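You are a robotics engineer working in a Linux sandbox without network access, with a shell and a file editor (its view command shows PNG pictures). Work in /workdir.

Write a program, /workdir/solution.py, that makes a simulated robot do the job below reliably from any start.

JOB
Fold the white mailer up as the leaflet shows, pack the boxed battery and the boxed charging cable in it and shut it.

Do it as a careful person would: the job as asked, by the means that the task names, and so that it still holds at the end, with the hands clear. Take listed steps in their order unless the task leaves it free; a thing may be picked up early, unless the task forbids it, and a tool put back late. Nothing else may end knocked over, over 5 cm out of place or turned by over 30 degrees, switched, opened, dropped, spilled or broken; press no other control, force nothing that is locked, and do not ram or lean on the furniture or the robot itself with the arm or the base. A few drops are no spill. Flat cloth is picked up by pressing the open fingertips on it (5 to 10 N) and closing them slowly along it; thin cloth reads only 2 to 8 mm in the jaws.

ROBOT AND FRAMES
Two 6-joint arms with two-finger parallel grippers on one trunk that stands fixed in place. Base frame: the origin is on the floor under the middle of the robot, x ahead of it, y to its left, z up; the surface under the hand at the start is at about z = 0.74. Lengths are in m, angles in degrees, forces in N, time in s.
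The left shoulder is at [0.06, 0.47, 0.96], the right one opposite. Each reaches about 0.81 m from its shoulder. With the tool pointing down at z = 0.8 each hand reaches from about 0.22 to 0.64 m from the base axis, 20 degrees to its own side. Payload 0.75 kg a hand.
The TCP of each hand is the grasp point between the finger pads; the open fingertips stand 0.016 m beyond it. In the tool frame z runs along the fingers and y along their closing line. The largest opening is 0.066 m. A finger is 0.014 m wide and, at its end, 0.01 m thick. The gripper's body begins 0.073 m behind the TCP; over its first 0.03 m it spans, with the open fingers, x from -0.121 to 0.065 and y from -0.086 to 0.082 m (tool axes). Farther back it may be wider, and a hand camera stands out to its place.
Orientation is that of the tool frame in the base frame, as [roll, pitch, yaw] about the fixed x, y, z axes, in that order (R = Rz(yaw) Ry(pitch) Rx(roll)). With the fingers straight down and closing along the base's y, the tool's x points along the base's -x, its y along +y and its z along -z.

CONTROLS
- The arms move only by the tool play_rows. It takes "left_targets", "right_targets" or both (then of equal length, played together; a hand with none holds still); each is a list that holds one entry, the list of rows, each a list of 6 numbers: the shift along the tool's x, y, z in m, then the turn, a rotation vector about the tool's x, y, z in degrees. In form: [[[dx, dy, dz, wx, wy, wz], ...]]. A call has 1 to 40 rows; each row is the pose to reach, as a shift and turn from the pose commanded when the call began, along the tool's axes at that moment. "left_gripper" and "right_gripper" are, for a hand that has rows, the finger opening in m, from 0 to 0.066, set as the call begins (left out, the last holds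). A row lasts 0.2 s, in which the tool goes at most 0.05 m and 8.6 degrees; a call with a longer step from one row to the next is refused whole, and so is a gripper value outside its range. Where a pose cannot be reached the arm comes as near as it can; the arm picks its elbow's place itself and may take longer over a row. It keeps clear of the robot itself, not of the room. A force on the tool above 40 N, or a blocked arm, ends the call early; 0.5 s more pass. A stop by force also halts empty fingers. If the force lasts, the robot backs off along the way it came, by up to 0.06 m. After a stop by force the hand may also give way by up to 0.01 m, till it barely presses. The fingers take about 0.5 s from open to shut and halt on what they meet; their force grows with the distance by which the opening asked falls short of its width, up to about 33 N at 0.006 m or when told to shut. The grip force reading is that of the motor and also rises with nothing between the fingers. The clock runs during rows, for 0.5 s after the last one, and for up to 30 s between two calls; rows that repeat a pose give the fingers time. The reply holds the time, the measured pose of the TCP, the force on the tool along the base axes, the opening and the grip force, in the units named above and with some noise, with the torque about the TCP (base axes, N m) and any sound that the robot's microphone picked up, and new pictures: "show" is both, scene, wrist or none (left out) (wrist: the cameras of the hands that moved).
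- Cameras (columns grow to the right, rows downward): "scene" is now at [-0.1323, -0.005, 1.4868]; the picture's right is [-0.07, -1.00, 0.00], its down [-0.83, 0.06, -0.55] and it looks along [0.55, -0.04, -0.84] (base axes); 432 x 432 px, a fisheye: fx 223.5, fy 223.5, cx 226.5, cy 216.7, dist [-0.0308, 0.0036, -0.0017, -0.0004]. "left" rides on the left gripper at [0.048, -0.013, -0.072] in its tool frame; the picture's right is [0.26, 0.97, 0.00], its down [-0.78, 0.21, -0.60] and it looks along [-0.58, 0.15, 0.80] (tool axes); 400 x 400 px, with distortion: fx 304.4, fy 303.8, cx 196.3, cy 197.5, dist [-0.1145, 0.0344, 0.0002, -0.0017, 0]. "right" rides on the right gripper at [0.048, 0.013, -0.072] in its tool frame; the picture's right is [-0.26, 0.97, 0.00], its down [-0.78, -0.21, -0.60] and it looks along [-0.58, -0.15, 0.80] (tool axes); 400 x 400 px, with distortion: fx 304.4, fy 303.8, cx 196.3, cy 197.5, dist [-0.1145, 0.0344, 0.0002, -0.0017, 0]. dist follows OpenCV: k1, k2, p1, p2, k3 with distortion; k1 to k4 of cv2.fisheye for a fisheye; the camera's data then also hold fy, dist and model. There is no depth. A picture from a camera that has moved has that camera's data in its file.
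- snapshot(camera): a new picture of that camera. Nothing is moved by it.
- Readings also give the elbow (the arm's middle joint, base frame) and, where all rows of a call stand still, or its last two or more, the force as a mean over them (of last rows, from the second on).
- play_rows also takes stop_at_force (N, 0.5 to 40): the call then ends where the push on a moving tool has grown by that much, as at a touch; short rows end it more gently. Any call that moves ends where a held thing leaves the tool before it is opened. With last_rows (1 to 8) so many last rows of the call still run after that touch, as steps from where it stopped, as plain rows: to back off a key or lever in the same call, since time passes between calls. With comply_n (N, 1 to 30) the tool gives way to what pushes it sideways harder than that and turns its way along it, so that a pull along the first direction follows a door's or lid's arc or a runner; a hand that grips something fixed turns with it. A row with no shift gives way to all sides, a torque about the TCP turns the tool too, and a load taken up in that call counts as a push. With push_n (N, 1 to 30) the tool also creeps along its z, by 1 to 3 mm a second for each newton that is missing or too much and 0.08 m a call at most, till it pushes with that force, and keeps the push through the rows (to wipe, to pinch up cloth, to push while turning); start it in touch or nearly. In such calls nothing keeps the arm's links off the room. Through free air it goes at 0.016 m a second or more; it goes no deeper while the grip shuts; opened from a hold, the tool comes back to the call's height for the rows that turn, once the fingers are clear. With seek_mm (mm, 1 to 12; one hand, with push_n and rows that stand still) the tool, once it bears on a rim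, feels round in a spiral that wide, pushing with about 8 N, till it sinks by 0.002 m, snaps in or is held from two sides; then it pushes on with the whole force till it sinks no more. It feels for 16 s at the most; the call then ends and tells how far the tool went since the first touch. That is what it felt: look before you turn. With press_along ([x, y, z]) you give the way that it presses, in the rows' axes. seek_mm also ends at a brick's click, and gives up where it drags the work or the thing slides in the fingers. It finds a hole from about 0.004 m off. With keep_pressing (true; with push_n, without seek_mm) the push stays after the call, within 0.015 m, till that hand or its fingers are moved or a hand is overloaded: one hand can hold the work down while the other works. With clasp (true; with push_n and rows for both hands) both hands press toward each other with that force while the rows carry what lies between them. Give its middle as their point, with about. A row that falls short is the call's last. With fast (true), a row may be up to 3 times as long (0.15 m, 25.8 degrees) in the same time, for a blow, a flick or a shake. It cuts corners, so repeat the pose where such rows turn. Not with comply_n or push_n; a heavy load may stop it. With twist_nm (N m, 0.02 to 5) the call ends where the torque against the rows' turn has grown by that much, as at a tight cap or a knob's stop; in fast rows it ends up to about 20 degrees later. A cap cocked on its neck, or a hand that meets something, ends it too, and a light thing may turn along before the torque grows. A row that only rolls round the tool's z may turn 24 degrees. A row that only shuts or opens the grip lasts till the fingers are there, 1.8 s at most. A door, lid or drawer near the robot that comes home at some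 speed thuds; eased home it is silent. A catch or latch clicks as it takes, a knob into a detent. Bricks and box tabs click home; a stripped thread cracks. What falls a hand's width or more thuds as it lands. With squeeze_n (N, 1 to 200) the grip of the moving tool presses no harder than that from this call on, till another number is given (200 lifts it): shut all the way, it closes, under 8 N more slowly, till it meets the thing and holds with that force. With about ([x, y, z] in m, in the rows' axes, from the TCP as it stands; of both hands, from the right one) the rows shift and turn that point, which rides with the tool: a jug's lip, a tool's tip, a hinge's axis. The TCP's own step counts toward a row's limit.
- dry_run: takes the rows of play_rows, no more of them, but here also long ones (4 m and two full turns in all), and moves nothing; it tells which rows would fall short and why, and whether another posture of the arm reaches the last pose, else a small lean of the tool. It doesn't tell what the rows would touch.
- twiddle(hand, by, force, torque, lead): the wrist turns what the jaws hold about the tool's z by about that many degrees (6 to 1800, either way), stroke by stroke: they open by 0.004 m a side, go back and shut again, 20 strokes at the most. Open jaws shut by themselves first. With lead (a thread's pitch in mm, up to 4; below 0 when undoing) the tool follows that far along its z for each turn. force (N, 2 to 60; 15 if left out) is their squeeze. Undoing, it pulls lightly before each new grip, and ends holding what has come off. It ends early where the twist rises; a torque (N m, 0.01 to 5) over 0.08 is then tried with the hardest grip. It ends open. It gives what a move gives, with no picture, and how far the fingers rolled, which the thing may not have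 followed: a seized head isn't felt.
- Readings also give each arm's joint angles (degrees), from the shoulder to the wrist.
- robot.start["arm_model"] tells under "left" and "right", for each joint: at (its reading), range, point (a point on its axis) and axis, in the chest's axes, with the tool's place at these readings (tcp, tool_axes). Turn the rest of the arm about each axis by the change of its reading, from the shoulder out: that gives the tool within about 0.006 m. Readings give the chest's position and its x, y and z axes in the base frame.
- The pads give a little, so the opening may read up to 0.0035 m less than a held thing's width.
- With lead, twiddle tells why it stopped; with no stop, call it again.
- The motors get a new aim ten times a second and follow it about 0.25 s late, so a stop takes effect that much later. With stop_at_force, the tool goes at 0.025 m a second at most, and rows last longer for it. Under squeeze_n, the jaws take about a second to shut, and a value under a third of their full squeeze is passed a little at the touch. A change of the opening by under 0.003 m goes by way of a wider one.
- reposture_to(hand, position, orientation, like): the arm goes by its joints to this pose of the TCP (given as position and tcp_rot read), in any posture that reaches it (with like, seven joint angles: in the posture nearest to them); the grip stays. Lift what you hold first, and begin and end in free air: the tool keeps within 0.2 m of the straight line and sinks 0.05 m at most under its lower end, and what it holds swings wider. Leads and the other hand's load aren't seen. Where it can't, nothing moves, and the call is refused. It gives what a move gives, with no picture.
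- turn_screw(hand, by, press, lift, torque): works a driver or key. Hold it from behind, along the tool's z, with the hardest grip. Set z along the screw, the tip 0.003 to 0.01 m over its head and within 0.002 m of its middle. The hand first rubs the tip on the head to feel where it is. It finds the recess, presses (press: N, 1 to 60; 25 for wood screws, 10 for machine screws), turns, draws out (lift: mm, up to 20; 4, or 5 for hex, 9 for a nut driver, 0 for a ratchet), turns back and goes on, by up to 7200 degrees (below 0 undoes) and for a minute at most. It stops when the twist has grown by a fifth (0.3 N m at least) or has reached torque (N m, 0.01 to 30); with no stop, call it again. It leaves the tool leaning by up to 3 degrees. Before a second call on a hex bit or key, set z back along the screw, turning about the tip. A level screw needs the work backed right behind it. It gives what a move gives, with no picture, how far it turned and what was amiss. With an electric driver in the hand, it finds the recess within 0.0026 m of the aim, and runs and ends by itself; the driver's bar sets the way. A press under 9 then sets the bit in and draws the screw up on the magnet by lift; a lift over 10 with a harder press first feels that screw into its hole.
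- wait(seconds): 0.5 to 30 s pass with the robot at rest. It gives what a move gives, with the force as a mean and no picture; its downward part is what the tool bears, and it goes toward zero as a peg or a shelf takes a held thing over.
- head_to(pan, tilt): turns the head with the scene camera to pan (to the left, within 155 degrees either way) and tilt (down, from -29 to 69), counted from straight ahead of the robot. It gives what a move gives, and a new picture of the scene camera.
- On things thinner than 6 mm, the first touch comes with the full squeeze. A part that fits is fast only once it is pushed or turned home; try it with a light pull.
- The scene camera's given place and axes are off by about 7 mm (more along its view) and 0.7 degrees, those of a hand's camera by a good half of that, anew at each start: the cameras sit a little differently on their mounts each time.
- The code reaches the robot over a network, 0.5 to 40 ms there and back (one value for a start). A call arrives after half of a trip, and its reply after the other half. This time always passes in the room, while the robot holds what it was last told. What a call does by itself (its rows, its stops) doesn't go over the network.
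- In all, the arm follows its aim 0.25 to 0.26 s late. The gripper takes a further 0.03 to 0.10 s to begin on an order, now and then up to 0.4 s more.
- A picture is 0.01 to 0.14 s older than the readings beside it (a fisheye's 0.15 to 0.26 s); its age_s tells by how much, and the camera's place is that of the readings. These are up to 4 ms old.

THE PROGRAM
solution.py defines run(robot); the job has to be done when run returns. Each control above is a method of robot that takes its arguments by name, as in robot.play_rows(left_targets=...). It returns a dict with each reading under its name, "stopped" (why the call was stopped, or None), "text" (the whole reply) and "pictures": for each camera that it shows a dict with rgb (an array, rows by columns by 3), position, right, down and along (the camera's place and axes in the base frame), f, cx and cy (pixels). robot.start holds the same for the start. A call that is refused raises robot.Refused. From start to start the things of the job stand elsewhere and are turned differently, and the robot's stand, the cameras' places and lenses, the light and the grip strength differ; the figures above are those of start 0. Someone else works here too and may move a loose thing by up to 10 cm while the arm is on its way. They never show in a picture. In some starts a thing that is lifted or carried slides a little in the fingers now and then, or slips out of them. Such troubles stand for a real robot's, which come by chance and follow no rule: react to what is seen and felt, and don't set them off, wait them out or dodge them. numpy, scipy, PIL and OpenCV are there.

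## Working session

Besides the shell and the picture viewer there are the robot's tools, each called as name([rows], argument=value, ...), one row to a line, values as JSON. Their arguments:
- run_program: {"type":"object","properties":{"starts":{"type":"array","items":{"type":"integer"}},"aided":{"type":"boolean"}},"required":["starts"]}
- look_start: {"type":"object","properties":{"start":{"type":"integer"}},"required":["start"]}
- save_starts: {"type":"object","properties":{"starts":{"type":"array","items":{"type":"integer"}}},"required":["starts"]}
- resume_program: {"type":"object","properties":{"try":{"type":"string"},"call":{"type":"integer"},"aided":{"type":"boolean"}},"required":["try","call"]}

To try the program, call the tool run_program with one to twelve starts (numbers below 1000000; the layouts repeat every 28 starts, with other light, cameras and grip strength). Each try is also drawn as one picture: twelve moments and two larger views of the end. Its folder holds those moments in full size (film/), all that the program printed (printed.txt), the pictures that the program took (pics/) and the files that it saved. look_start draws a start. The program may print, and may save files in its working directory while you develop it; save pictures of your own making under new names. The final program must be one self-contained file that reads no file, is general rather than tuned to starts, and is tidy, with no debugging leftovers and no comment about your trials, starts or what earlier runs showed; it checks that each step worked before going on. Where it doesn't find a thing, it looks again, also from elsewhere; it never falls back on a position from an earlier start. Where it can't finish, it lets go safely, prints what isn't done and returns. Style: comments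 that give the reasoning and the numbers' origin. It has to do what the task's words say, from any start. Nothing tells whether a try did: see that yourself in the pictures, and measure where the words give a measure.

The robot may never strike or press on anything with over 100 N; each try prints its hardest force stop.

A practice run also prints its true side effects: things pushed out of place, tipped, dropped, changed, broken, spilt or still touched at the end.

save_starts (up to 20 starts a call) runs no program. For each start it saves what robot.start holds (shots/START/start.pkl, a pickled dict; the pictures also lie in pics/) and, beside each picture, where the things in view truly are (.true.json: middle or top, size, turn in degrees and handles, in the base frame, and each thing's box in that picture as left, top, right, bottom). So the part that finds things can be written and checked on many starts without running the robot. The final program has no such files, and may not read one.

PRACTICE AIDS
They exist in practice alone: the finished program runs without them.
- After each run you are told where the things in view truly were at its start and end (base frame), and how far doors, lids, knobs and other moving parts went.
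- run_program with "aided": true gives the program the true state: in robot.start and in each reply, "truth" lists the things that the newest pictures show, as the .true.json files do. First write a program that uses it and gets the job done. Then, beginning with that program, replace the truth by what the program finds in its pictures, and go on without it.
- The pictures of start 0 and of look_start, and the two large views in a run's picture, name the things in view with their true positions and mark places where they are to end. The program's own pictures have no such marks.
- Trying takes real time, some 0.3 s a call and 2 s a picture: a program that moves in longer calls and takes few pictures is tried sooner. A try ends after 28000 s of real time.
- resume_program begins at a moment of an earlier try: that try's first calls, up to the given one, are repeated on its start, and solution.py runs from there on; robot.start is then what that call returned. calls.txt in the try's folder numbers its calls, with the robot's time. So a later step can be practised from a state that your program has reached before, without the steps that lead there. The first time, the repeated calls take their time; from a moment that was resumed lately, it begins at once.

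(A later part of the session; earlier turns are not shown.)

run_program(starts=[29,34,35,36,39,40,41,14,15,17,18,19], aided=true)

```text
start 29: the program ran to its end; ended at 1008 s after 500 calls; force stops 0; side effects: none; picture: runs/076_start29/film.png
truly, at the start (base frame, m): white mailer middle [0.297, -0.115, 0.741], turned -110.0 degrees; boxed battery middle [0.449, -0.424, 0.748], turned -97.0 degrees; white mailer inside top [0.301, -0.116, 0.742], turned -110.0 degrees; boxed charging cable middle [0.31, 0.158, 0.749], turned 93.0 degrees; white mailer right back ear middle [0.334, -0.248, 0.741], turned to 0.0 degrees (shut 90.0, open 0.0); white mailer right lid wing middle [0.416, -0.27, 0.741], turned to 0.0 degrees (shut 90.0, open 0.0); white mailer right inner wall middle [0.234, -0.286, 0.741], turned to 0.0 degrees (shut 90.0, open 0.0); white mailer right wall top middle [0.245, -0.257, 0.741], turned to 0.0 degrees (shut 90.0, open 0.0); white mailer right outer wall middle [0.256, -0.227, 0.741], turned to -0.0 degrees (shut 90.0, open 0.0); white mailer left front ear middle [0.26, 0.018, 0.741], turned to -0.0 degrees (shut 90.0, open 0.0); white mailer left wall top middle [0.35, 0.027, 0.741], turned to 0.0 degrees (shut 90.0, open 0.0); white mailer left outer wall middle [0.339, -0.002, 0.741], turned to -0.0 degrees (shut 90.0, open 0.0); white mailer left inner wall middle [0.361, 0.056, 0.741], turned to 0.0 degrees (shut 90.0, open 0.0); white mailer back wall middle [0.375, -0.144, 0.741], turned to -0.0 degrees (shut 90.0, open 0.0); white mailer lid middle [0.451, -0.172, 0.741], turned to -0.0 degrees (shut 90.0, open 0.0); white mailer left back ear middle [0.412, -0.038, 0.741], turned to 0.0 degrees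 (shut 90.0, open 0.0)
truly, at the end (base frame, m): folded blue t-shirt middle [0.405, 0.496, 0.769], turned -89.0 degrees; folded blue t-shirt middle [0.411, 0.488, 0.749], turned -91.0 degrees; replacement screen middle [0.305, -0.583, 0.754], turned -90.0 degrees; pressure plate middle [0.465, -0.583, 0.757], turned -90.0 degrees; purple phone middle [0.305, -0.675, 0.757], turned -90.0 degrees; phone board middle [0.385, -0.675, 0.746], turned -90.0 degrees; foam pad middle [0.465, -0.675, 0.755], turned -90.0 degrees; white mailer lid middle [0.353, -0.013, 0.799], turned to 94.1 degrees (shut 90.0, open 0.0); bed pad middle [0.305, -0.767, 0.755], turned -90.0 degrees; white mailer tuck flap middle [0.298, -0.014, 0.773], turned to 85.0 degrees (shut 90.0, open 0.0)
truly, parts that move: white mailer right back ear turns from 90 (shut) to 0 (open) degrees: 0 at the start, -20.6 to 147.4 on the way, 89.4 at the end; white mailer right lid wing turns from 90 (shut) to 0 (open) degrees: 0 at the start, 0 to 163.5 on the way, 95.7 at the end; white mailer right inner wall turns from 90 (shut) to 0 (open) degrees: 0 at the start, 0 to 109 on the way, 91.3 at the end; white mailer right wall top turns from 90 (shut) to 0 (open) degrees: 0 at the start, -1 to 102.6 on the way, 88.1 at the end; white mailer right outer wall turns from 90 (shut) to 0 (open) degrees: -0 at the start, -3.6 to 90.5 on the way, 89.5 at the end; white mailer left front ear turns from 90 (shut) to 0 (open) degrees: -0 at the start, -23.6 to 149.4 on the way, 89.5 at the end; white mailer left wall top turns from 90 (shut) to 0 (open) degrees: 0 at the start, -0.2 to 102.1 on the way, 87.9 at the end; white mailer left outer wall turns from 90 (shut) to 0 (open) degrees: -0 at the start, -0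 to 90.5 on the way, 89.5 at the end

start 34: the program ran to its end; ended at 978 s after 487 calls; force stops 0; side effects: none; picture: runs/076_start34/film.png
truly, at the start (base frame, m): white mailer middle [0.333, -0.018, 0.741], turned -74.0 degrees; boxed battery middle [0.557, -0.361, 0.748], turned 66.0 degrees; white mailer inside top [0.337, -0.017, 0.742], turned -74.0 degrees; boxed charging cable middle [0.316, 0.289, 0.749], turned 64.0 degrees; white mailer right outer wall middle [0.366, -0.133, 0.741], turned to -0.0 degrees (shut 90.0, open 0.0); white mailer right front ear middle [0.286, -0.147, 0.741], turned to -0.0 degrees (shut 90.0, open 0.0); white mailer right wall top middle [0.375, -0.163, 0.741], turned to 0.0 degrees (shut 90.0, open 0.0); white mailer right inner wall middle [0.383, -0.193, 0.741], turned to 0.0 degrees (shut 90.0, open 0.0); white mailer right back ear middle [0.442, -0.103, 0.741], turned to 0.0 degrees (shut 90.0, open 0.0); white mailer front wall middle [0.254, -0.04, 0.741], turned to 0.0 degrees (shut 90.0, open 0.0); white mailer left wall top middle [0.292, 0.128, 0.741], turned to 0.0 degrees (shut 90.0, open 0.0); white mailer left outer wall middle [0.301, 0.098, 0.741], turned to -0.0 degrees (shut 90.0, open 0.0); white mailer left inner wall middle [0.284, 0.157, 0.741], turned to 0.0 degrees (shut 90.0, open 0.0); white mailer back wall middle [0.413, 0.005, 0.741], turned to -0.0 degrees (shut 90.0, open 0.0); white mailer left back ear middle [0.381, 0.112, 0.741], turned to 0.0 degrees (shut 90.0, open 0.0); white mailer left front ear middle [0.225, 0.068, 0.741], turned to -0.0 degrees (shut 90.0, open 0.0)
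truly, at the end (base frame, m): replacement screen middle [0.355, -0.533, 0.754], turned -90.0 degrees; folded blue t-shirt middle [0.455, 0.546, 0.769], turned -89.0 degrees; folded blue t-shirt middle [0.461, 0.538, 0.749], turned -91.0 degrees; purple phone middle [0.355, -0.625, 0.757], turned -90.0 degrees; pressure plate middle [0.515, -0.533, 0.757], turned -90.0 degrees; phone board middle [0.435, -0.625, 0.746], turned -90.0 degrees; foam pad middle [0.515, -0.625, 0.755], turned -90.0 degrees; bed pad middle [0.355, -0.717, 0.755], turned -90.0 degrees; end stop middle [0.48, -0.719, 0.76], turned -90.0 degrees; white mailer lid middle [0.354, -0.011, 0.799], turned to 93.9 degrees (shut 90.0, open 0.0); white mailer tuck flap middle [0.3, -0.015, 0.774], turned to 85.1 degrees (shut 90.0, open 0.0); white mailer front wall middle [0.295, -0.016, 0.77], turned to 88.7 degrees (shut 90.0, open 0.0)
truly, parts that move: white mailer right outer wall turns from 90 (shut) to 0 (open) degrees: -0 at the start, -4 to 90.5 on the way, 89.5 at the end; white mailer right front ear turns from 90 (shut) to 0 (open) degrees: -0 at the start, -23.7 to 146.9 on the way, 89.5 at the end; white mailer right wall top turns from 90 (shut) to 0 (open) degrees: 0 at the start, -1.1 to 102.7 on the way, 88.9 at the end; white mailer right inner wall turns from 90 (shut) to 0 (open) degrees: 0 at the start, 0 to 106.1 on the way, 90.6 at the end; white mailer right back ear turns from 90 (shut) to 0 (open) degrees: 0 at the start, -20.6 to 151.9 on the way, 89.4 at the end; white mailer front wall turns from 90 (shut) to 0 (open) degrees: 0 at the start, 0 to 147.8 on the way, 88.7 at the end; white mailer left wall top turns from 90 (shut) to 0 (open) degrees: 0 at the start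, 0 to 102.1 on the way, 88.9 at the end; white mailer left outer wall turns from 90 (shut) to 0 (open) degrees: -0 at the start, -0 to 90.5 on the way, 89.5 at the end

start 35: the program ran to its end; ended at 1071 s after 551 calls; force stops 0; side effects: none; picture: runs/076_start35/film.png
truly, at the start (base frame, m): white mailer middle [0.349, -0.093, 0.741], turned -108.0 degrees; boxed battery middle [0.298, -0.35, 0.748], turned 45.0 degrees; white mailer inside top [0.353, -0.094, 0.742], turned -108.0 degrees; boxed charging cable middle [0.504, 0.246, 0.749], turned 80.0 degrees; white mailer left front ear middle [0.308, 0.039, 0.741], turned to -0.0 degrees (shut 90.0, open 0.0); white mailer left inner wall middle [0.407, 0.08, 0.741], turned to 0.0 degrees (shut 90.0, open 0.0); white mailer left wall top middle [0.397, 0.051, 0.741], turned to 0.0 degrees (shut 90.0, open 0.0); white mailer left outer wall middle [0.387, 0.021, 0.741], turned to -0.0 degrees (shut 90.0, open 0.0); white mailer left back ear middle [0.461, -0.012, 0.741], turned to 0.0 degrees (shut 90.0, open 0.0); white mailer front wall middle [0.271, -0.067, 0.741], turned to 0.0 degrees (shut 90.0, open 0.0); white mailer right lid wing middle [0.474, -0.243, 0.741], turned to 0.0 degrees (shut 90.0, open 0.0); pressure plate middle [0.465, -0.533, 0.757], turned -90.0 degrees; white mailer back wall middle [0.428, -0.118, 0.741], turned to -0.0 degrees (shut 90.0, open 0.0); white mailer right back ear middle [0.391, -0.224, 0.741], turned to 0.0 degrees (shut 90.0, open 0.0); white mailer left lid wing middle [0.539, -0.045, 0.741], turned to 0.0 degrees (shut 90.0, open 0.0); white mailer right inner wall middle [0.292, -0.265, 0.741], turned to 0.0 degrees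 (shut 90.0, open 0.0)
truly, at the end (base frame, m): white mailer middle [0.383, -0.017, 0.741], turned -89.0 degrees; boxed battery middle [0.392, -0.061, 0.75], turned -84.0 degrees; white mailer inside top [0.387, -0.016, 0.742], turned -89.0 degrees; replacement screen middle [0.305, -0.533, 0.754], turned -90.0 degrees; folded blue t-shirt middle [0.405, 0.546, 0.769], turned -89.0 degrees; folded blue t-shirt middle [0.411, 0.538, 0.749], turned -91.0 degrees; pressure plate middle [0.465, -0.533, 0.757], turned -90.0 degrees; purple phone middle [0.305, -0.625, 0.757], turned -90.0 degrees; phone board middle [0.385, -0.625, 0.746], turned -90.0 degrees; foam pad middle [0.465, -0.625, 0.755], turned -90.0 degrees; bed pad middle [0.305, -0.717, 0.755], turned -90.0 degrees; white mailer tuck flap middle [0.329, -0.018, 0.862], turned to 28.2 degrees (shut 90.0, open 0.0); end stop middle [0.43, -0.719, 0.76], turned -90.0 degrees; white mailer lid middle [0.397, -0.016, 0.829], turned to 58.0 degrees (shut 90.0, open 0.0); end stop middle [0.498, -0.719, 0.76], turned -90.0 degrees
truly, parts that move: white mailer left front ear turns from 90 (shut) to 0 (open) degrees: -0 at the start, -24.2 to 148.8 on the way, 89.5 at the end; white mailer left inner wall turns from 90 (shut) to 0 (open) degrees: 0 at the start, 0 to 101.9 on the way, 89.6 at the end; white mailer left wall top turns from 90 (shut) to 0 (open) degrees: 0 at the start, -0.1 to 103.3 on the way, 89.7 at the end; white mailer left outer wall turns from 90 (shut) to 0 (open) degrees: -0 at the start, -0.6 to 90.5 on the way, 89.5 at the end; white mailer left back ear turns from 90 (shut) to 0 (open) degrees: 0 at the start, -71.3 to 147.1 on the way, 89.4 at the end; white mailer front wall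 turns from 90 (shut) to 0 (open) degrees: 0 at the start, 0 to 148 on the way, 90 at the end; white mailer right lid wing turns from 90 (shut) to 0 (open) degrees: 0 at the start, 0 to 161.6 on the way, 94.6 at the end; white mailer back wall turns from 90 (shut) to 0 (open) degrees: -0 at the start, -0.1 to 102.2 on the way, 86.8 at the end
Trying to shut the lid: the mailer has been moved.
Trying to shut the lid: the mailer does not look as it should.
Trying to shut the lid: the mailer does not look as it should.

start 36: the program ran to its end; ended at 980 s after 486 calls; force stops 0; side effects: none; picture: runs/076_start36/film.png
truly, at the start (base frame, m): white mailer middle [0.337, -0.063, 0.741], turned -89.0 degrees; boxed battery middle [0.456, -0.395, 0.748], turned -55.0 degrees; white mailer inside top [0.341, -0.063, 0.742], turned -89.0 degrees; boxed charging cable middle [0.355, 0.252, 0.749], turned -154.0 degrees; white mailer right inner wall middle [0.34, -0.245, 0.741], turned to 0.0 degrees (shut 90.0, open 0.0); white mailer right wall top middle [0.34, -0.214, 0.741], turned to 0.0 degrees (shut 90.0, open 0.0); white mailer right outer wall middle [0.339, -0.183, 0.741], turned to -0.0 degrees (shut 90.0, open 0.0); white mailer right back ear middle [0.42, -0.174, 0.741], turned to 0.0 degrees (shut 90.0, open 0.0); white mailer right front ear middle [0.258, -0.176, 0.741], turned to -0.0 degrees (shut 90.0, open 0.0); white mailer right lid wing middle [0.504, -0.165, 0.741], turned to 0.0 degrees (shut 90.0, open 0.0); white mailer back wall middle [0.42, -0.062, 0.741], turned to -0.0 degrees (shut 90.0, open 0.0); white mailer front wall middle [0.255, -0.064, 0.741], turned to 0.0 degrees (shut 90.0, open 0.0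); white mailer lid middle [0.501, -0.061, 0.741], turned to -0.0 degrees (shut 90.0, open 0.0); white mailer left front ear middle [0.255, 0.048, 0.741], turned to -0.0 degrees (shut 90.0, open 0.0); white mailer left outer wall middle [0.336, 0.057, 0.741], turned to -0.0 degrees (shut 90.0, open 0.0); white mailer left wall top middle [0.335, 0.088, 0.741], turned to 0.0 degrees (shut 90.0, open 0.0)
truly, at the end (base frame, m): replacement screen middle [0.305, -0.533, 0.754], turned -90.0 degrees; folded blue t-shirt middle [0.405, 0.546, 0.769], turned -89.0 degrees; folded blue t-shirt middle [0.411, 0.538, 0.749], turned -91.0 degrees; pressure plate middle [0.465, -0.533, 0.757], turned -90.0 degrees; purple phone middle [0.305, -0.625, 0.757], turned -90.0 degrees; phone board middle [0.385, -0.625, 0.746], turned -90.0 degrees; foam pad middle [0.465, -0.625, 0.755], turned -90.0 degrees; bed pad middle [0.305, -0.717, 0.755], turned -90.0 degrees; end stop middle [0.43, -0.719, 0.76], turned -90.0 degrees; white mailer lid middle [0.353, -0.006, 0.799], turned to 93.1 degrees (shut 90.0, open 0.0); end stop middle [0.498, -0.719, 0.76], turned -90.0 degrees
truly, parts that move: white mailer right inner wall turns from 90 (shut) to 0 (open) degrees: 0 at the start, 0 to 108.6 on the way, 90.4 at the end; white mailer right wall top turns from 90 (shut) to 0 (open) degrees: 0 at the start, -1.3 to 101.1 on the way, 88.9 at the end; white mailer right outer wall turns from 90 (shut) to 0 (open) degrees: -0 at the start, -3.6 to 90.5 on the way, 89.5 at the end; white mailer right back ear turns from 90 (shut) to 0 (open) degrees: 0 at the start, -21.8 to 149.5 on the way, 89.4 at the end; white mailer right front ear turns from 90 (shut) to 0 (open) degrees: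 -0 at the start, -27.3 to 153.2 on the way, 89.5 at the end; white mailer right lid wing turns from 90 (shut) to 0 (open) degrees: 0 at the start, 0 to 164.7 on the way, 96.3 at the end; white mailer back wall turns from 90 (shut) to 0 (open) degrees: -0 at the start, -0.1 to 102.4 on the way, 86.7 at the end; white mailer front wall turns from 90 (shut) to 0 (open) degrees: 0 at the start, 0 to 149 on the way, 89.8 at the end

start 39: the program ran to its end; ended at 978 s after 482 calls; force stops 0; side effects: none; picture: runs/076_start39/film.png
truly, at the start (base frame, m): white mailer middle [0.356, 0.086, 0.741], turned -102.0 degrees; boxed battery middle [0.336, -0.231, 0.748], turned -92.0 degrees; white mailer inside top [0.36, 0.085, 0.742], turned -102.0 degrees; boxed charging cable middle [0.383, 0.418, 0.749], turned -177.0 degrees; white mailer left inner wall middle [0.392, 0.264, 0.741], turned to 0.0 degrees (shut 90.0, open 0.0); white mailer left wall top middle [0.386, 0.234, 0.741], turned to 0.0 degrees (shut 90.0, open 0.0); white mailer left outer wall middle [0.38, 0.204, 0.741], turned to -0.0 degrees (shut 90.0, open 0.0); white mailer right wall top middle [0.326, -0.062, 0.741], turned to 0.0 degrees (shut 90.0, open 0.0); white mailer right outer wall middle [0.332, -0.031, 0.741], turned to -0.0 degrees (shut 90.0, open 0.0); white mailer right front ear middle [0.254, -0.007, 0.741], turned to -0.0 degrees (shut 90.0, open 0.0); white mailer right inner wall middle [0.319, -0.092, 0.741], turned to 0.0 degrees (shut 90.0, open 0.0); white mailer left front ear middle [0.299, 0.212, 0.741], turned to -0.0 degrees (shut 90.0, open 0.0); white mailer left back ear middle [0.458, 0.179, 0.741], turned to 0.0 degrees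 (shut 90.0, open 0.0); white mailer right back ear middle [0.413, -0.04, 0.741], turned to 0.0 degrees (shut 90.0, open 0.0); white mailer front wall middle [0.275, 0.103, 0.741], turned to 0.0 degrees (shut 90.0, open 0.0); white mailer left lid wing middle [0.539, 0.155, 0.741], turned to 0.0 degrees (shut 90.0, open 0.0)
truly, at the end (base frame, m): replacement screen middle [0.355, -0.383, 0.754], turned -90.0 degrees; purple phone middle [0.355, -0.475, 0.757], turned -90.0 degrees; phone board middle [0.435, -0.475, 0.746], turned -90.0 degrees; bed pad middle [0.355, -0.567, 0.755], turned -90.0 degrees; pressure plate middle [0.515, -0.383, 0.757], turned -90.0 degrees; foam pad middle [0.515, -0.475, 0.755], turned -90.0 degrees; end stop middle [0.48, -0.569, 0.76], turned -90.0 degrees; end stop middle [0.548, -0.569, 0.76], turned -90.0 degrees; folded blue t-shirt middle [0.455, 0.696, 0.769], turned -89.0 degrees; folded blue t-shirt middle [0.461, 0.688, 0.749], turned -91.0 degrees; white mailer lid middle [0.364, -0.015, 0.797], turned to 90.9 degrees (shut 90.0, open 0.0); white mailer front wall middle [0.311, -0.016, 0.77], turned to 89.0 degrees (shut 90.0, open 0.0)
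truly, parts that move: white mailer left inner wall turns from 90 (shut) to 0 (open) degrees: 0 at the start, 0 to 114.9 on the way, 104.6 at the end; white mailer left wall top turns from 90 (shut) to 0 (open) degrees: 0 at the start, 0 to 102.3 on the way, 74.5 at the end; white mailer left outer wall turns from 90 (shut) to 0 (open) degrees: -0 at the start, -0.3 to 90.5 on the way, 89.7 at the end; white mailer right wall top turns from 90 (shut) to 0 (open) degrees: 0 at the start, -0.8 to 103.4 on the way, 90 at the end; white mailer right outer wall turns from 90 (shut) to 0 (open) degrees: -0 at the start, -4.1 to 90.5 on the way, 89.5 at the end; white mailer right front ear turns from 90 (shut) to 0 (open) degrees: -0 at the start, -25.2 to 151.9 on the way, 89.5 at the end; white mailer right inner wall turns from 90 (shut) to 0 (open) degrees: 0 at the start, 0 to 103.6 on the way, 89.5 at the end; white mailer left front ear turns from 90 (shut) to 0 (open) degrees: -0 at the start, -25.2 to 147.7 on the way, 89.5 at the end

start 40: the program ran to its end; ended at 1099 s after 520 calls; force stops 0; side effects: none; picture: runs/076_start40/film.png
truly, at the start (base frame, m): white mailer middle [0.297, 0.068, 0.741], turned -91.0 degrees; boxed battery middle [0.538, -0.212, 0.748], turned 123.0 degrees; white mailer inside top [0.301, 0.068, 0.742], turned -91.0 degrees; boxed charging cable middle [0.521, 0.329, 0.749], turned 28.0 degrees; white mailer right back ear middle [0.375, -0.046, 0.741], turned to 0.0 degrees (shut 90.0, open 0.0); white mailer right wall top middle [0.293, -0.083, 0.741], turned to 0.0 degrees (shut 90.0, open 0.0); white mailer right outer wall middle [0.294, -0.052, 0.741], turned to -0.0 degrees (shut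 90.0, open 0.0); white mailer right inner wall middle [0.292, -0.114, 0.741], turned to 0.0 degrees (shut 90.0, open 0.0); white mailer right lid wing middle [0.46, -0.04, 0.741], turned to 0.0 degrees (shut 90.0, open 0.0); white mailer right front ear middle [0.213, -0.042, 0.741], turned to -0.0 degrees (shut 90.0, open 0.0); white mailer back wall middle [0.38, 0.066, 0.741], turned to -0.0 degrees (shut 90.0, open 0.0); white mailer lid middle [0.461, 0.064, 0.741], turned to -0.0 degrees (shut 90.0, open 0.0); white mailer front wall middle [0.215, 0.07, 0.741], turned to 0.0 degrees (shut 90.0, open 0.0); white mailer left outer wall middle [0.3, 0.188, 0.741], turned to -0.0 degrees (shut 90.0, open 0.0); white mailer left wall top middle [0.301, 0.219, 0.741], turned to 0.0 degrees (shut 90.0, open 0.0); white mailer left back ear middle [0.381, 0.178, 0.741], turned to 0.0 degrees (shut 90.0, open 0.0)
truly, at the end (base frame, m): replacement screen middle [0.305, -0.433, 0.754], turned -90.0 degrees; purple phone middle [0.305, -0.525, 0.757], turned -90.0 degrees; pressure plate middle [0.465, -0.433, 0.757], turned -90.0 degrees; phone board middle [0.385, -0.525, 0.746], turned -90.0 degrees; foam pad middle [0.465, -0.525, 0.755], turned -90.0 degrees; bed pad middle [0.305, -0.617, 0.755], turned -90.0 degrees; folded blue t-shirt middle [0.405, 0.646, 0.769], turned -89.0 degrees; end stop middle [0.43, -0.619, 0.76], turned -90.0 degrees; folded blue t-shirt middle [0.411, 0.638, 0.749], turned -91.0 degrees; end stop middle [0.498, -0.619, 0.76], turned -90.0 degrees; white mailer lid middle [0.341, 0.007, 0.799], turned to 93.8 degrees (shut 90.0, open 0.0)
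truly, parts that move: white mailer right back ear turns from 90 (shut) to 0 (open) degrees: 0 at the start, -19.5 to 147.8 on the way, 89.4 at the end; white mailer right wall top turns from 90 (shut) to 0 (open) degrees: 0 at the start, -0.9 to 102.8 on the way, 88 at the end; white mailer right outer wall turns from 90 (shut) to 0 (open) degrees: -0 at the start, -3.4 to 90.5 on the way, 89.5 at the end; white mailer right inner wall turns from 90 (shut) to 0 (open) degrees: 0 at the start, 0 to 104.6 on the way, 91.3 at the end; white mailer right lid wing turns from 90 (shut) to 0 (open) degrees: 0 at the start, 0 to 154.1 on the way, 90 at the end; white mailer right front ear turns from 90 (shut) to 0 (open) degrees: -0 at the start, -27.7 to 148.5 on the way, 89.5 at the end; white mailer back wall turns from 90 (shut) to 0 (open) degrees: -0 at the start, -0.1 to 149 on the way, 85.9 at the end; white mailer lid turns from 90 (shut) to 0 (open) degrees: -0 at the start, -2 to 93.8 on the way, 93.8 at the end

start 41: the program ran to its end; ended at 1086 s after 537 calls; force stops 1, the hardest at 45 N; side effects: none; picture: runs/076_start41/film.png
truly, at the start (base frame, m): white mailer middle [0.335, 0.02, 0.741], turned -86.0 degrees; boxed battery middle [0.378, -0.295, 0.748], turned -40.0 degrees; white mailer inside top [0.339, 0.02, 0.742], turned -86.0 degrees; boxed charging cable middle [0.254, 0.341, 0.749], turned 105.0 degrees; white mailer left outer wall middle [0.328, 0.14, 0.741], turned to -0.0 degrees (shut 90.0, open 0.0); white mailer left wall top middle [0.326, 0.171, 0.741], turned to 0.0 degrees (shut 90.0, open 0.0); white mailer left inner wall middle [0.324, 0.202, 0.741], turned to 0.0 degrees (shut 90.0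, open 0.0); white mailer left back ear middle [0.409, 0.137, 0.741], turned to 0.0 degrees (shut 90.0, open 0.0); white mailer left front ear middle [0.248, 0.126, 0.741], turned to -0.0 degrees (shut 90.0, open 0.0); white mailer right front ear middle [0.262, -0.097, 0.741], turned to -0.0 degrees (shut 90.0, open 0.0); white mailer right outer wall middle [0.343, -0.1, 0.741], turned to -0.0 degrees (shut 90.0, open 0.0); white mailer back wall middle [0.418, 0.025, 0.741], turned to -0.0 degrees (shut 90.0, open 0.0); white mailer front wall middle [0.253, 0.015, 0.741], turned to 0.0 degrees (shut 90.0, open 0.0); white mailer right wall top middle [0.345, -0.131, 0.741], turned to 0.0 degrees (shut 90.0, open 0.0); white mailer right inner wall middle [0.347, -0.162, 0.741], turned to 0.0 degrees (shut 90.0, open 0.0); white mailer left lid wing middle [0.494, 0.134, 0.741], turned to 0.0 degrees (shut 90.0, open 0.0)
truly, at the end (base frame, m): replacement screen middle [0.305, -0.483, 0.754], turned -90.0 degrees; purple phone middle [0.305, -0.575, 0.757], turned -90.0 degrees; pressure plate middle [0.465, -0.483, 0.757], turned -90.0 degrees; phone board middle [0.385, -0.575, 0.746], turned -90.0 degrees; folded blue t-shirt middle [0.405, 0.596, 0.769], turned -89.0 degrees; folded blue t-shirt middle [0.411, 0.588, 0.749], turned -91.0 degrees; foam pad middle [0.465, -0.575, 0.755], turned -90.0 degrees; bed pad middle [0.305, -0.667, 0.755], turned -90.0 degrees; end stop middle [0.43, -0.669, 0.76], turned -90.0 degrees; end stop middle [0.498, -0.669, 0.76], turned -90.0 degrees
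truly, parts that move: white mailer left outer wall turns from 90 (shut) to 0 (open) degrees: -0 at the start, -0 to 90.5 on the way, 89.5 at the end; white mailer left wall top turns from 90 (shut) to 0 (open) degrees: 0 at the start, -0.2 to 102.5 on the way, 88.4 at the end; white mailer left inner wall turns from 90 (shut) to 0 (open) degrees: 0 at the start, 0 to 108.9 on the way, 90.8 at the end; white mailer left back ear turns from 90 (shut) to 0 (open) degrees: 0 at the start, -72.4 to 145.6 on the way, 89.4 at the end; white mailer left front ear turns from 90 (shut) to 0 (open) degrees: -0 at the start, -18.5 to 148.3 on the way, 89.5 at the end; white mailer right front ear turns from 90 (shut) to 0 (open) degrees: -0 at the start, -18.5 to 147.3 on the way, 89.5 at the end; white mailer right outer wall turns from 90 (shut) to 0 (open) degrees: -0 at the start, -3.5 to 90.5 on the way, 89.5 at the end; white mailer back wall turns from 90 (shut) to 0 (open) degrees: -0 at the start, -0.1 to 102.4 on the way, 84.5 at the end
Trying to lock the left side: stopped in row 7 (left hand): the force on the tool passed its limit at 45 N (the readings are from after the stop); the commanded pose is now the measured one.

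start 14: the program ran to its end; ended at 853 s after 445 calls; force stops 0; side effects: none; picture: runs/076_start14/film.png
truly, at the start (base frame, m): white mailer middle [0.33, -0.02, 0.741], turned -94.0 degrees; boxed battery middle [0.405, -0.374, 0.748], turned -169.0 degrees; white mailer inside top [0.334, -0.021, 0.742], turned -94.0 degrees; boxed charging cable middle [0.379, 0.264, 0.749], turned -90.0 degrees; white mailer right inner wall middle [0.316, -0.202, 0.741], turned to 0.0 degrees (shut 90.0, open 0.0); white mailer right wall top middle [0.318, -0.171, 0.741], turned to 0.0 degrees (shut 90.0, open 0.0); white mailer right back ear middle [0.402, -0.138, 0.741], turned to 0.0 degrees (shut 90.0, open 0.0); white mailer right outer wall middle [0.32, -0.14, 0.741], turned to -0.0 degrees (shut 90.0, open 0.0); white mailer right lid wing middle [0.486, -0.137, 0.741], turned to 0.0 degrees (shut 90.0, open 0.0); white mailer right front ear middle [0.24, -0.126, 0.741], turned to -0.0 degrees (shut 90.0, open 0.0); white mailer left outer wall middle [0.339, 0.099, 0.741], turned to -0.0 degrees (shut 90.0, open 0.0); white mailer left wall top middle [0.341, 0.13, 0.741], turned to 0.0 degrees (shut 90.0, open 0.0); white mailer back wall middle [0.412, -0.027, 0.741], turned to -0.0 degrees (shut 90.0, open 0.0); white mailer left inner wall middle [0.344, 0.161, 0.741], turned to 0.0 degrees (shut 90.0, open 0.0); white mailer left back ear middle [0.419, 0.085, 0.741], turned to 0.0 degrees (shut 90.0, open 0.0); white mailer left front ear middle [0.257, 0.097, 0.741], turned to -0.0 degrees (shut 90.0, open 0.0)
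truly, at the end (base frame, m): white mailer middle [0.34, -0.006, 0.741], turned -89.0 degrees; boxed battery middle [0.343, -0.05, 0.75], turned 92.0 degrees; white mailer inside top [0.344, -0.006, 0.742], turned -89.0 degrees; boxed charging cable middle [0.42, 0.301, 0.749], turned -90.0 degrees; replacement screen middle [0.305, -0.533, 0.754], turned -90.0 degrees; folded blue t-shirt middle [0.405, 0.546, 0.769], turned -89.0 degrees; folded blue t-shirt middle [0.411, 0.538, 0.749], turned -91.0 degrees; pressure plate middle [0.465, -0.533, 0.757], turned -90.0 degrees; purple phone middle [0.305, -0.625, 0.757], turned -90.0 degrees; white mailer right lid wing middle [0.402, -0.109, 0.853], turned to 0.1 degrees (shut 90.0, open 0.0); phone board middle [0.385, -0.625, 0.746], turned -90.0 degrees; white mailer left lid wing middle [0.399, 0.099, 0.853], turned to 1.1 degrees (shut 90.0, open 0.0); foam pad middle [0.465, -0.625, 0.755], turned -90.0 degrees; bed pad middle [0.305, -0.717, 0.755], turned -90.0 degrees; white mailer tuck flap middle [0.405, -0.005, 0.929], turned to -0.0 degrees (shut 90.0, open 0.0); end stop middle [0.43, -0.719, 0.76], turned -90.0 degrees
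truly, parts that move: white mailer right inner wall turns from 90 (shut) to 0 (open) degrees: 0 at the start, 0 to 105.6 on the way, 89.6 at the end; white mailer right wall top turns from 90 (shut) to 0 (open) degrees: 0 at the start, -1.1 to 103.1 on the way, 90.6 at the end; white mailer right back ear turns from 90 (shut) to 0 (open) degrees: 0 at the start, -18 to 151.2 on the way, 89.4 at the end; white mailer right outer wall turns from 90 (shut) to 0 (open) degrees: -0 at the start, -4.2 to 90.5 on the way, 89.5 at the end; white mailer right lid wing turns from 90 (shut) to 0 (open) degrees: 0 at the start, 0 to 0.1 on the way, 0.1 at the end; white mailer right front ear turns from 90 (shut) to 0 (open) degrees: -0 at the start, -24 to 153.2 on the way, 89.5 at the end; white mailer left outer wall turns from 90 (shut) to 0 (open) degrees: -0 at the start, -0.1 to 90.5 on the way, 89.5 at the end; white mailer left wall top turns from 90 (shut) to 0 (open) degrees: 0 at the start, -0.1 to 103.1 on the way, 89.7 at the end
Trying to pack the cable: the cable is not to be seen.
Trying to pack the cable: the cable is not to be seen.
Trying to pack the cable: the cable is not to be seen.

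start 15: the program ran to its end; ended at 1340 s after 673 calls; force stops 0; side effects: none; picture: runs/076_start15/film.png
truly, at the start (base frame, m): white mailer middle [0.346, -0.071, 0.741], turned -78.0 degrees; boxed battery middle [0.334, -0.367, 0.748], turned 120.0 degrees; white mailer inside top [0.349, -0.07, 0.742], turned -78.0 degrees; boxed charging cable middle [0.355, 0.241, 0.749], turned 125.0 degrees; white mailer right inner wall middle [0.383, -0.249, 0.741], turned to 0.0 degrees (shut 90.0, open 0.0); white mailer right wall top middle [0.376, -0.219, 0.741], turned to 0.0 degrees (shut 90.0, open 0.0); white mailer right outer wall middle [0.37, -0.188, 0.741], turned to -0.0 degrees (shut 90.0, open 0.0); white mailer right front ear middle [0.289, -0.197, 0.741], turned to -0.0 degrees (shut 90.0, open 0.0); white mailer left outer wall middle [0.321, 0.047, 0.741], turned to -0.0 degrees (shut 90.0, open 0.0); white mailer left wall top middle [0.315, 0.077, 0.741], turned to 0.0 degrees (shut 90.0, open 0.0); white mailer left front ear middle [0.244, 0.022, 0.741], turned to -0.0 degrees (shut 90.0, open 0.0); white mailer left inner wall middle [0.308, 0.107, 0.741], turned to 0.0 degrees (shut 90.0, open 0.0); white mailer right back ear middle [0.447, -0.164, 0.741], turned to 0.0 degrees (shut 90.0, open 0.0); white mailer left back ear middle [0.402, 0.055, 0.741], turned to 0.0 degrees (shut 90.0, open 0.0); white mailer front wall middle [0.265, -0.088, 0.741], turned to 0.0 degrees (shut 90.0, open 0.0); white mailer back wall middle [0.426, -0.054, 0.741], turned to -0.0 degrees (shut 90.0, open 0.0)
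truly, at the end (base frame, m): white mailer middle [0.471, -0.057, 0.741], turned -103.0 degrees; white mailer inside top [0.475, -0.058, 0.742], turned -103.0 degrees; replacement screen middle [0.355, -0.533, 0.754], turned -90.0 degrees; folded blue t-shirt middle [0.455, 0.546, 0.769], turned -89.0 degrees; folded blue t-shirt middle [0.461, 0.538, 0.749], turned -91.0 degrees; purple phone middle [0.355, -0.625, 0.757], turned -90.0 degrees; pressure plate middle [0.515, -0.533, 0.757], turned -90.0 degrees; phone board middle [0.435, -0.625, 0.746], turned -90.0 degrees; foam pad middle [0.515, -0.625, 0.755], turned -90.0 degrees; bed pad middle [0.355, -0.717, 0.755], turned -90.0 degrees; white mailer tuck flap middle [0.414, -0.044, 0.857], turned to 30.8 degrees (shut 90.0, open 0.0); white mailer lid middle [0.482, -0.06, 0.828], turned to 58.6 degrees (shut 90.0, open 0.0); end stop middle [0.48, -0.719, 0.76], turned -90.0 degrees; white mailer front wall middle [0.418, -0.045, 0.77], turned to 89.3 degrees (shut 90.0, open 0.0)
truly, parts that move: white mailer right inner wall turns from 90 (shut) to 0 (open) degrees: 0 at the start, 0 to 104.1 on the way, 89.6 at the end; white mailer right wall top turns from 90 (shut) to 0 (open) degrees: 0 at the start, -0.4 to 101.4 on the way, 89.8 at the end; white mailer right outer wall turns from 90 (shut) to 0 (open) degrees: -0 at the start, -4.4 to 90.5 on the way, 89.5 at the end; white mailer right front ear turns from 90 (shut) to 0 (open) degrees: -0 at the start, -25 to 148.3 on the way, 89.5 at the end; white mailer left outer wall turns from 90 (shut) to 0 (open) degrees: -0 at the start, -0 to 90.5 on the way, 89.5 at the end; white mailer left wall top turns from 90 (shut) to 0 (open) degrees: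 0 at the start, -0.2 to 101.3 on the way, 88.2 at the end; white mailer left front ear turns from 90 (shut) to 0 (open) degrees: -0 at the start, -25 to 151.6 on the way, 89.5 at the end; white mailer left inner wall turns from 90 (shut) to 0 (open) degrees: 0 at the start, 0 to 109 on the way, 91.1 at the end
Trying to shut the lid: the lid did not stay shut.
Trying to shut the lid: the lid did not stay shut.
Trying to shut the lid: the lid did not stay shut.

start 17: the program ran to its end; ended at 976 s after 486 calls; force stops 0; side effects: none; picture: runs/076_start17/film.png
truly, at the start (base frame, m): white mailer middle [0.358, -0.087, 0.741], turned -90.0 degrees; boxed battery middle [0.325, -0.464, 0.748], turned 175.0 degrees; white mailer inside top [0.362, -0.087, 0.742], turned -90.0 degrees; boxed charging cable middle [0.469, 0.268, 0.749], turned -71.0 degrees; white mailer left wall top middle [0.356, 0.064, 0.741], turned to 0.0 degrees (shut 90.0, open 0.0); white mailer left inner wall middle [0.356, 0.095, 0.741], turned to 0.0 degrees (shut 90.0, open 0.0); white mailer left outer wall middle [0.357, 0.033, 0.741], turned to -0.0 degrees (shut 90.0, open 0.0); white mailer left front ear middle [0.276, 0.024, 0.741], turned to -0.0 degrees (shut 90.0, open 0.0); white mailer left back ear middle [0.438, 0.025, 0.741], turned to 0.0 degrees (shut 90.0, open 0.0); white mailer front wall middle [0.276, -0.088, 0.741], turned to 0.0 degrees (shut 90.0, open 0.0); white mailer back wall middle [0.44, -0.087, 0.741], turned to -0.0 degrees (shut 90.0, open 0.0); white mailer left lid wing middle [0.522, 0.018, 0.741], turned to 0.0 degrees (shut 90.0, open 0.0); white mailer right inner wall middle [0.359, -0.269, 0.741], turned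 to 0.0 degrees (shut 90.0, open 0.0); white mailer lid middle [0.522, -0.086, 0.741], turned to -0.0 degrees (shut 90.0, open 0.0); white mailer right wall top middle [0.359, -0.238, 0.741], turned to 0.0 degrees (shut 90.0, open 0.0); white mailer right back ear middle [0.439, -0.198, 0.741], turned to 0.0 degrees (shut 90.0, open 0.0)
truly, at the end (base frame, m): folded blue t-shirt middle [0.455, 0.496, 0.769], turned -89.0 degrees; folded blue t-shirt middle [0.461, 0.488, 0.749], turned -91.0 degrees; replacement screen middle [0.355, -0.583, 0.754], turned -90.0 degrees; pressure plate middle [0.515, -0.583, 0.757], turned -90.0 degrees; purple phone middle [0.355, -0.675, 0.757], turned -90.0 degrees; phone board middle [0.435, -0.675, 0.746], turned -90.0 degrees; foam pad middle [0.515, -0.675, 0.755], turned -90.0 degrees; white mailer lid middle [0.355, -0.011, 0.799], turned to 94.3 degrees (shut 90.0, open 0.0); bed pad middle [0.355, -0.767, 0.755], turned -90.0 degrees
truly, parts that move: white mailer left wall top turns from 90 (shut) to 0 (open) degrees: 0 at the start, -0.1 to 102.5 on the way, 89.2 at the end; white mailer left inner wall turns from 90 (shut) to 0 (open) degrees: 0 at the start, 0 to 108 on the way, 90.1 at the end; white mailer left outer wall turns from 90 (shut) to 0 (open) degrees: -0 at the start, -0 to 90.5 on the way, 89.5 at the end; white mailer left front ear turns from 90 (shut) to 0 (open) degrees: -0 at the start, -19.4 to 147.7 on the way, 89.5 at the end; white mailer left back ear turns from 90 (shut) to 0 (open) degrees: 0 at the start, -71.8 to 146.1 on the way, 89.4 at the end; white mailer front wall turns from 90 (shut) to 0 (open) degrees: 0 at the start, 0 to 146.4 on the way, 89.1 at the end; white mailer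 back wall turns from 90 (shut) to 0 (open) degrees: -0 at the start, -0.1 to 101.5 on the way, 85.9 at the end; white mailer left lid wing turns from 90 (shut) to 0 (open) degrees: 0 at the start, 0 to 161 on the way, 94.3 at the end

start 18: the program ran to its end; ended at 1195 s after 572 calls; force stops 0; side effects: none; picture: runs/076_start18/film.png
truly, at the start (base frame, m): white mailer middle [0.34, -0.035, 0.741], turned -99.0 degrees; boxed battery middle [0.527, -0.253, 0.748], turned -64.0 degrees; white mailer inside top [0.344, -0.036, 0.742], turned -99.0 degrees; boxed charging cable middle [0.428, 0.258, 0.749], turned 62.0 degrees; white mailer left wall top middle [0.363, 0.115, 0.741], turned to 0.0 degrees (shut 90.0, open 0.0); white mailer left inner wall middle [0.368, 0.145, 0.741], turned to 0.0 degrees (shut 90.0, open 0.0); white mailer left outer wall middle [0.358, 0.084, 0.741], turned to -0.0 degrees (shut 90.0, open 0.0); white mailer left front ear middle [0.277, 0.088, 0.741], turned to -0.0 degrees (shut 90.0, open 0.0); white mailer right back ear middle [0.403, -0.158, 0.741], turned to 0.0 degrees (shut 90.0, open 0.0); white mailer right lid wing middle [0.488, -0.163, 0.741], turned to 0.0 degrees (shut 90.0, open 0.0); white mailer right inner wall middle [0.312, -0.215, 0.741], turned to 0.0 degrees (shut 90.0, open 0.0); white mailer left back ear middle [0.437, 0.063, 0.741], turned to 0.0 degrees (shut 90.0, open 0.0); white mailer right outer wall middle [0.322, -0.154, 0.741], turned to -0.0 degrees (shut 90.0, open 0.0); white mailer front wall middle [0.259, -0.022, 0.741], turned to 0.0 degrees (shut 90.0, open 0.0); white mailer back wall middle [0.422, -0.047, 0.741], turned to -0.0 degrees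 (shut 90.0, open 0.0); pressure plate middle [0.465, -0.483, 0.757], turned -90.0 degrees
truly, at the end (base frame, m): white mailer middle [0.344, -0.003, 0.741], turned -91.0 degrees; boxed battery middle [0.53, -0.248, 0.748], turned -59.0 degrees; white mailer inside top [0.348, -0.003, 0.742], turned -91.0 degrees; boxed charging cable middle [0.428, 0.258, 0.749], turned 62.0 degrees; replacement screen middle [0.305, -0.483, 0.754], turned -90.0 degrees; purple phone middle [0.305, -0.575, 0.757], turned -90.0 degrees; pressure plate middle [0.465, -0.483, 0.757], turned -90.0 degrees; phone board middle [0.385, -0.575, 0.746], turned -90.0 degrees; folded blue t-shirt middle [0.405, 0.596, 0.769], turned -89.0 degrees; folded blue t-shirt middle [0.411, 0.588, 0.749], turned -91.0 degrees; foam pad middle [0.465, -0.575, 0.755], turned -90.0 degrees; white mailer right lid wing middle [0.402, -0.108, 0.853], turned to 0.1 degrees (shut 90.0, open 0.0); white mailer left lid wing middle [0.404, 0.1, 0.853], turned to 0.9 degrees (shut 90.0, open 0.0); bed pad middle [0.305, -0.667, 0.755], turned -90.0 degrees; white mailer left wall top middle [0.345, 0.085, 0.799], turned to 88.5 degrees (shut 90.0, open 0.0); end stop middle [0.43, -0.669, 0.76], turned -90.0 degrees
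truly, parts that move: white mailer left wall top turns from 90 (shut) to 0 (open) degrees: 0 at the start, -0.4 to 100.9 on the way, 88.5 at the end; white mailer left inner wall turns from 90 (shut) to 0 (open) degrees: 0 at the start, 0 to 108.7 on the way, 90.8 at the end; white mailer left outer wall turns from 90 (shut) to 0 (open) degrees: -0 at the start, -0 to 90.5 on the way, 89.5 at the end; white mailer left front ear turns from 90 (shut) to 0 (open) degrees: -0 at the start, -24.5 to 150 on the way, 89.5 at the end; white mailer right back ear turns from 90 (shut) to 0 (open) degrees: 0 at the start, -21.8 to 149.8 on the way, 89.4 at the end; white mailer right lid wing turns from 90 (shut) to 0 (open) degrees: 0 at the start, 0 to 0.1 on the way, 0.1 at the end; white mailer right inner wall turns from 90 (shut) to 0 (open) degrees: 0 at the start, 0 to 108.5 on the way, 89.6 at the end; white mailer left back ear turns from 90 (shut) to 0 (open) degrees: 0 at the start, -72.5 to 148.5 on the way, 89.4 at the end
Trying to pack the battery: the battery could not be picked up.
Trying to pack the battery: the battery could not be picked up.
Trying to pack the battery: the battery could not be picked up.

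start 19: the program ran to its end; ended at 1102 s after 578 calls; force stops 0; side effects: none; picture: runs/076_start19/film.png
truly, at the start (base frame, m): white mailer middle [0.347, -0.059, 0.741], turned -66.0 degrees; boxed battery middle [0.391, -0.461, 0.748], turned 129.0 degrees; white mailer inside top [0.351, -0.058, 0.742], turned -66.0 degrees; boxed charging cable middle [0.289, 0.207, 0.749], turned -110.0 degrees; white mailer left back ear middle [0.374, 0.076, 0.741], turned to 0.0 degrees (shut 90.0, open 0.0); white mailer left outer wall middle [0.297, 0.05, 0.741], turned to -0.0 degrees (shut 90.0, open 0.0); white mailer right inner wall middle [0.423, -0.225, 0.741], turned to 0.0 degrees (shut 90.0, open 0.0); white mailer left wall top middle [0.284, 0.078, 0.741], turned to 0.0 degrees (shut 90.0, open 0.0); white mailer back wall middle [0.422, -0.025, 0.741], turned to -0.0 degrees (shut 90.0, open 0.0); white mailer left inner wall middle [0.272, 0.107, 0.741], turned to 0.0 degrees (shut 90.0, open 0.0); white mailer left lid wing middle [0.454, 0.104, 0.741], turned to 0.0 degrees (shut 90.0, open 0.0); white mailer left front ear middle [0.227, 0.009, 0.741], turned to -0.0 degrees (shut 90.0, open 0.0); pressure plate middle [0.465, -0.583, 0.757], turned -90.0 degrees; white mailer lid middle [0.496, 0.009, 0.741], turned to -0.0 degrees (shut 90.0, open 0.0); white mailer front wall middle [0.272, -0.093, 0.741], turned to 0.0 degrees (shut 90.0, open 0.0); white mailer right outer wall middle [0.397, -0.168, 0.741], turned to -0.0 degrees (shut 90.0, open 0.0)
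truly, at the end (base frame, m): folded blue t-shirt middle [0.405, 0.496, 0.769], turned -89.0 degrees; folded blue t-shirt middle [0.411, 0.488, 0.749], turned -91.0 degrees; replacement screen middle [0.305, -0.583, 0.754], turned -90.0 degrees; pressure plate middle [0.465, -0.583, 0.757], turned -90.0 degrees; purple phone middle [0.305, -0.675, 0.757], turned -90.0 degrees; phone board middle [0.385, -0.675, 0.746], turned -90.0 degrees; foam pad middle [0.465, -0.675, 0.755], turned -90.0 degrees; white mailer lid middle [0.35, -0.009, 0.798], turned to 95.1 degrees (shut 90.0, open 0.0); bed pad middle [0.305, -0.767, 0.755], turned -90.0 degrees; white mailer tuck flap middle [0.295, -0.013, 0.772], turned to 84.0 degrees (shut 90.0, open 0.0); white mailer front wall middle [0.29, -0.013, 0.77], turned to 89.0 degrees (shut 90.0, open 0.0)
truly, parts that move: white mailer left back ear turns from 90 (shut) to 0 (open) degrees: 0 at the start, -72 to 144.9 on the way, 89.4 at the end; white mailer left outer wall turns from 90 (shut) to 0 (open) degrees: -0 at the start, -0 to 90.5 on the way, 89.5 at the end; white mailer right inner wall turns from 90 (shut) to 0 (open) degrees: 0 at the start, 0 to 105.9 on the way, 89.2 at the end; white mailer left wall top turns from 90 (shut) to 0 (open) degrees: 0 at the start, 0 to 101.1 on the way, 89.5 at the end; white mailer back wall turns from 90 (shut) to 0 (open) degrees: -0 at the start, -0.2 to 101.9 on the way, 85.7 at the end; white mailer left inner wall turns from 90 (shut) to 0 (open) degrees: 0 at the start, 0 to 106.8 on the way, 89.7 at the end; white mailer left lid wing turns from 90 (shut) to 0 (open) degrees: 0 at the start, 0 to 159.9 on the way, 93.7 at the end; white mailer left front ear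 turns from 90 (shut) to 0 (open) degrees: -0 at the start, -19.5 to 151.8 on the way, 89.5 at the end
Trying to lay it straight: the cable is not to be seen.
```

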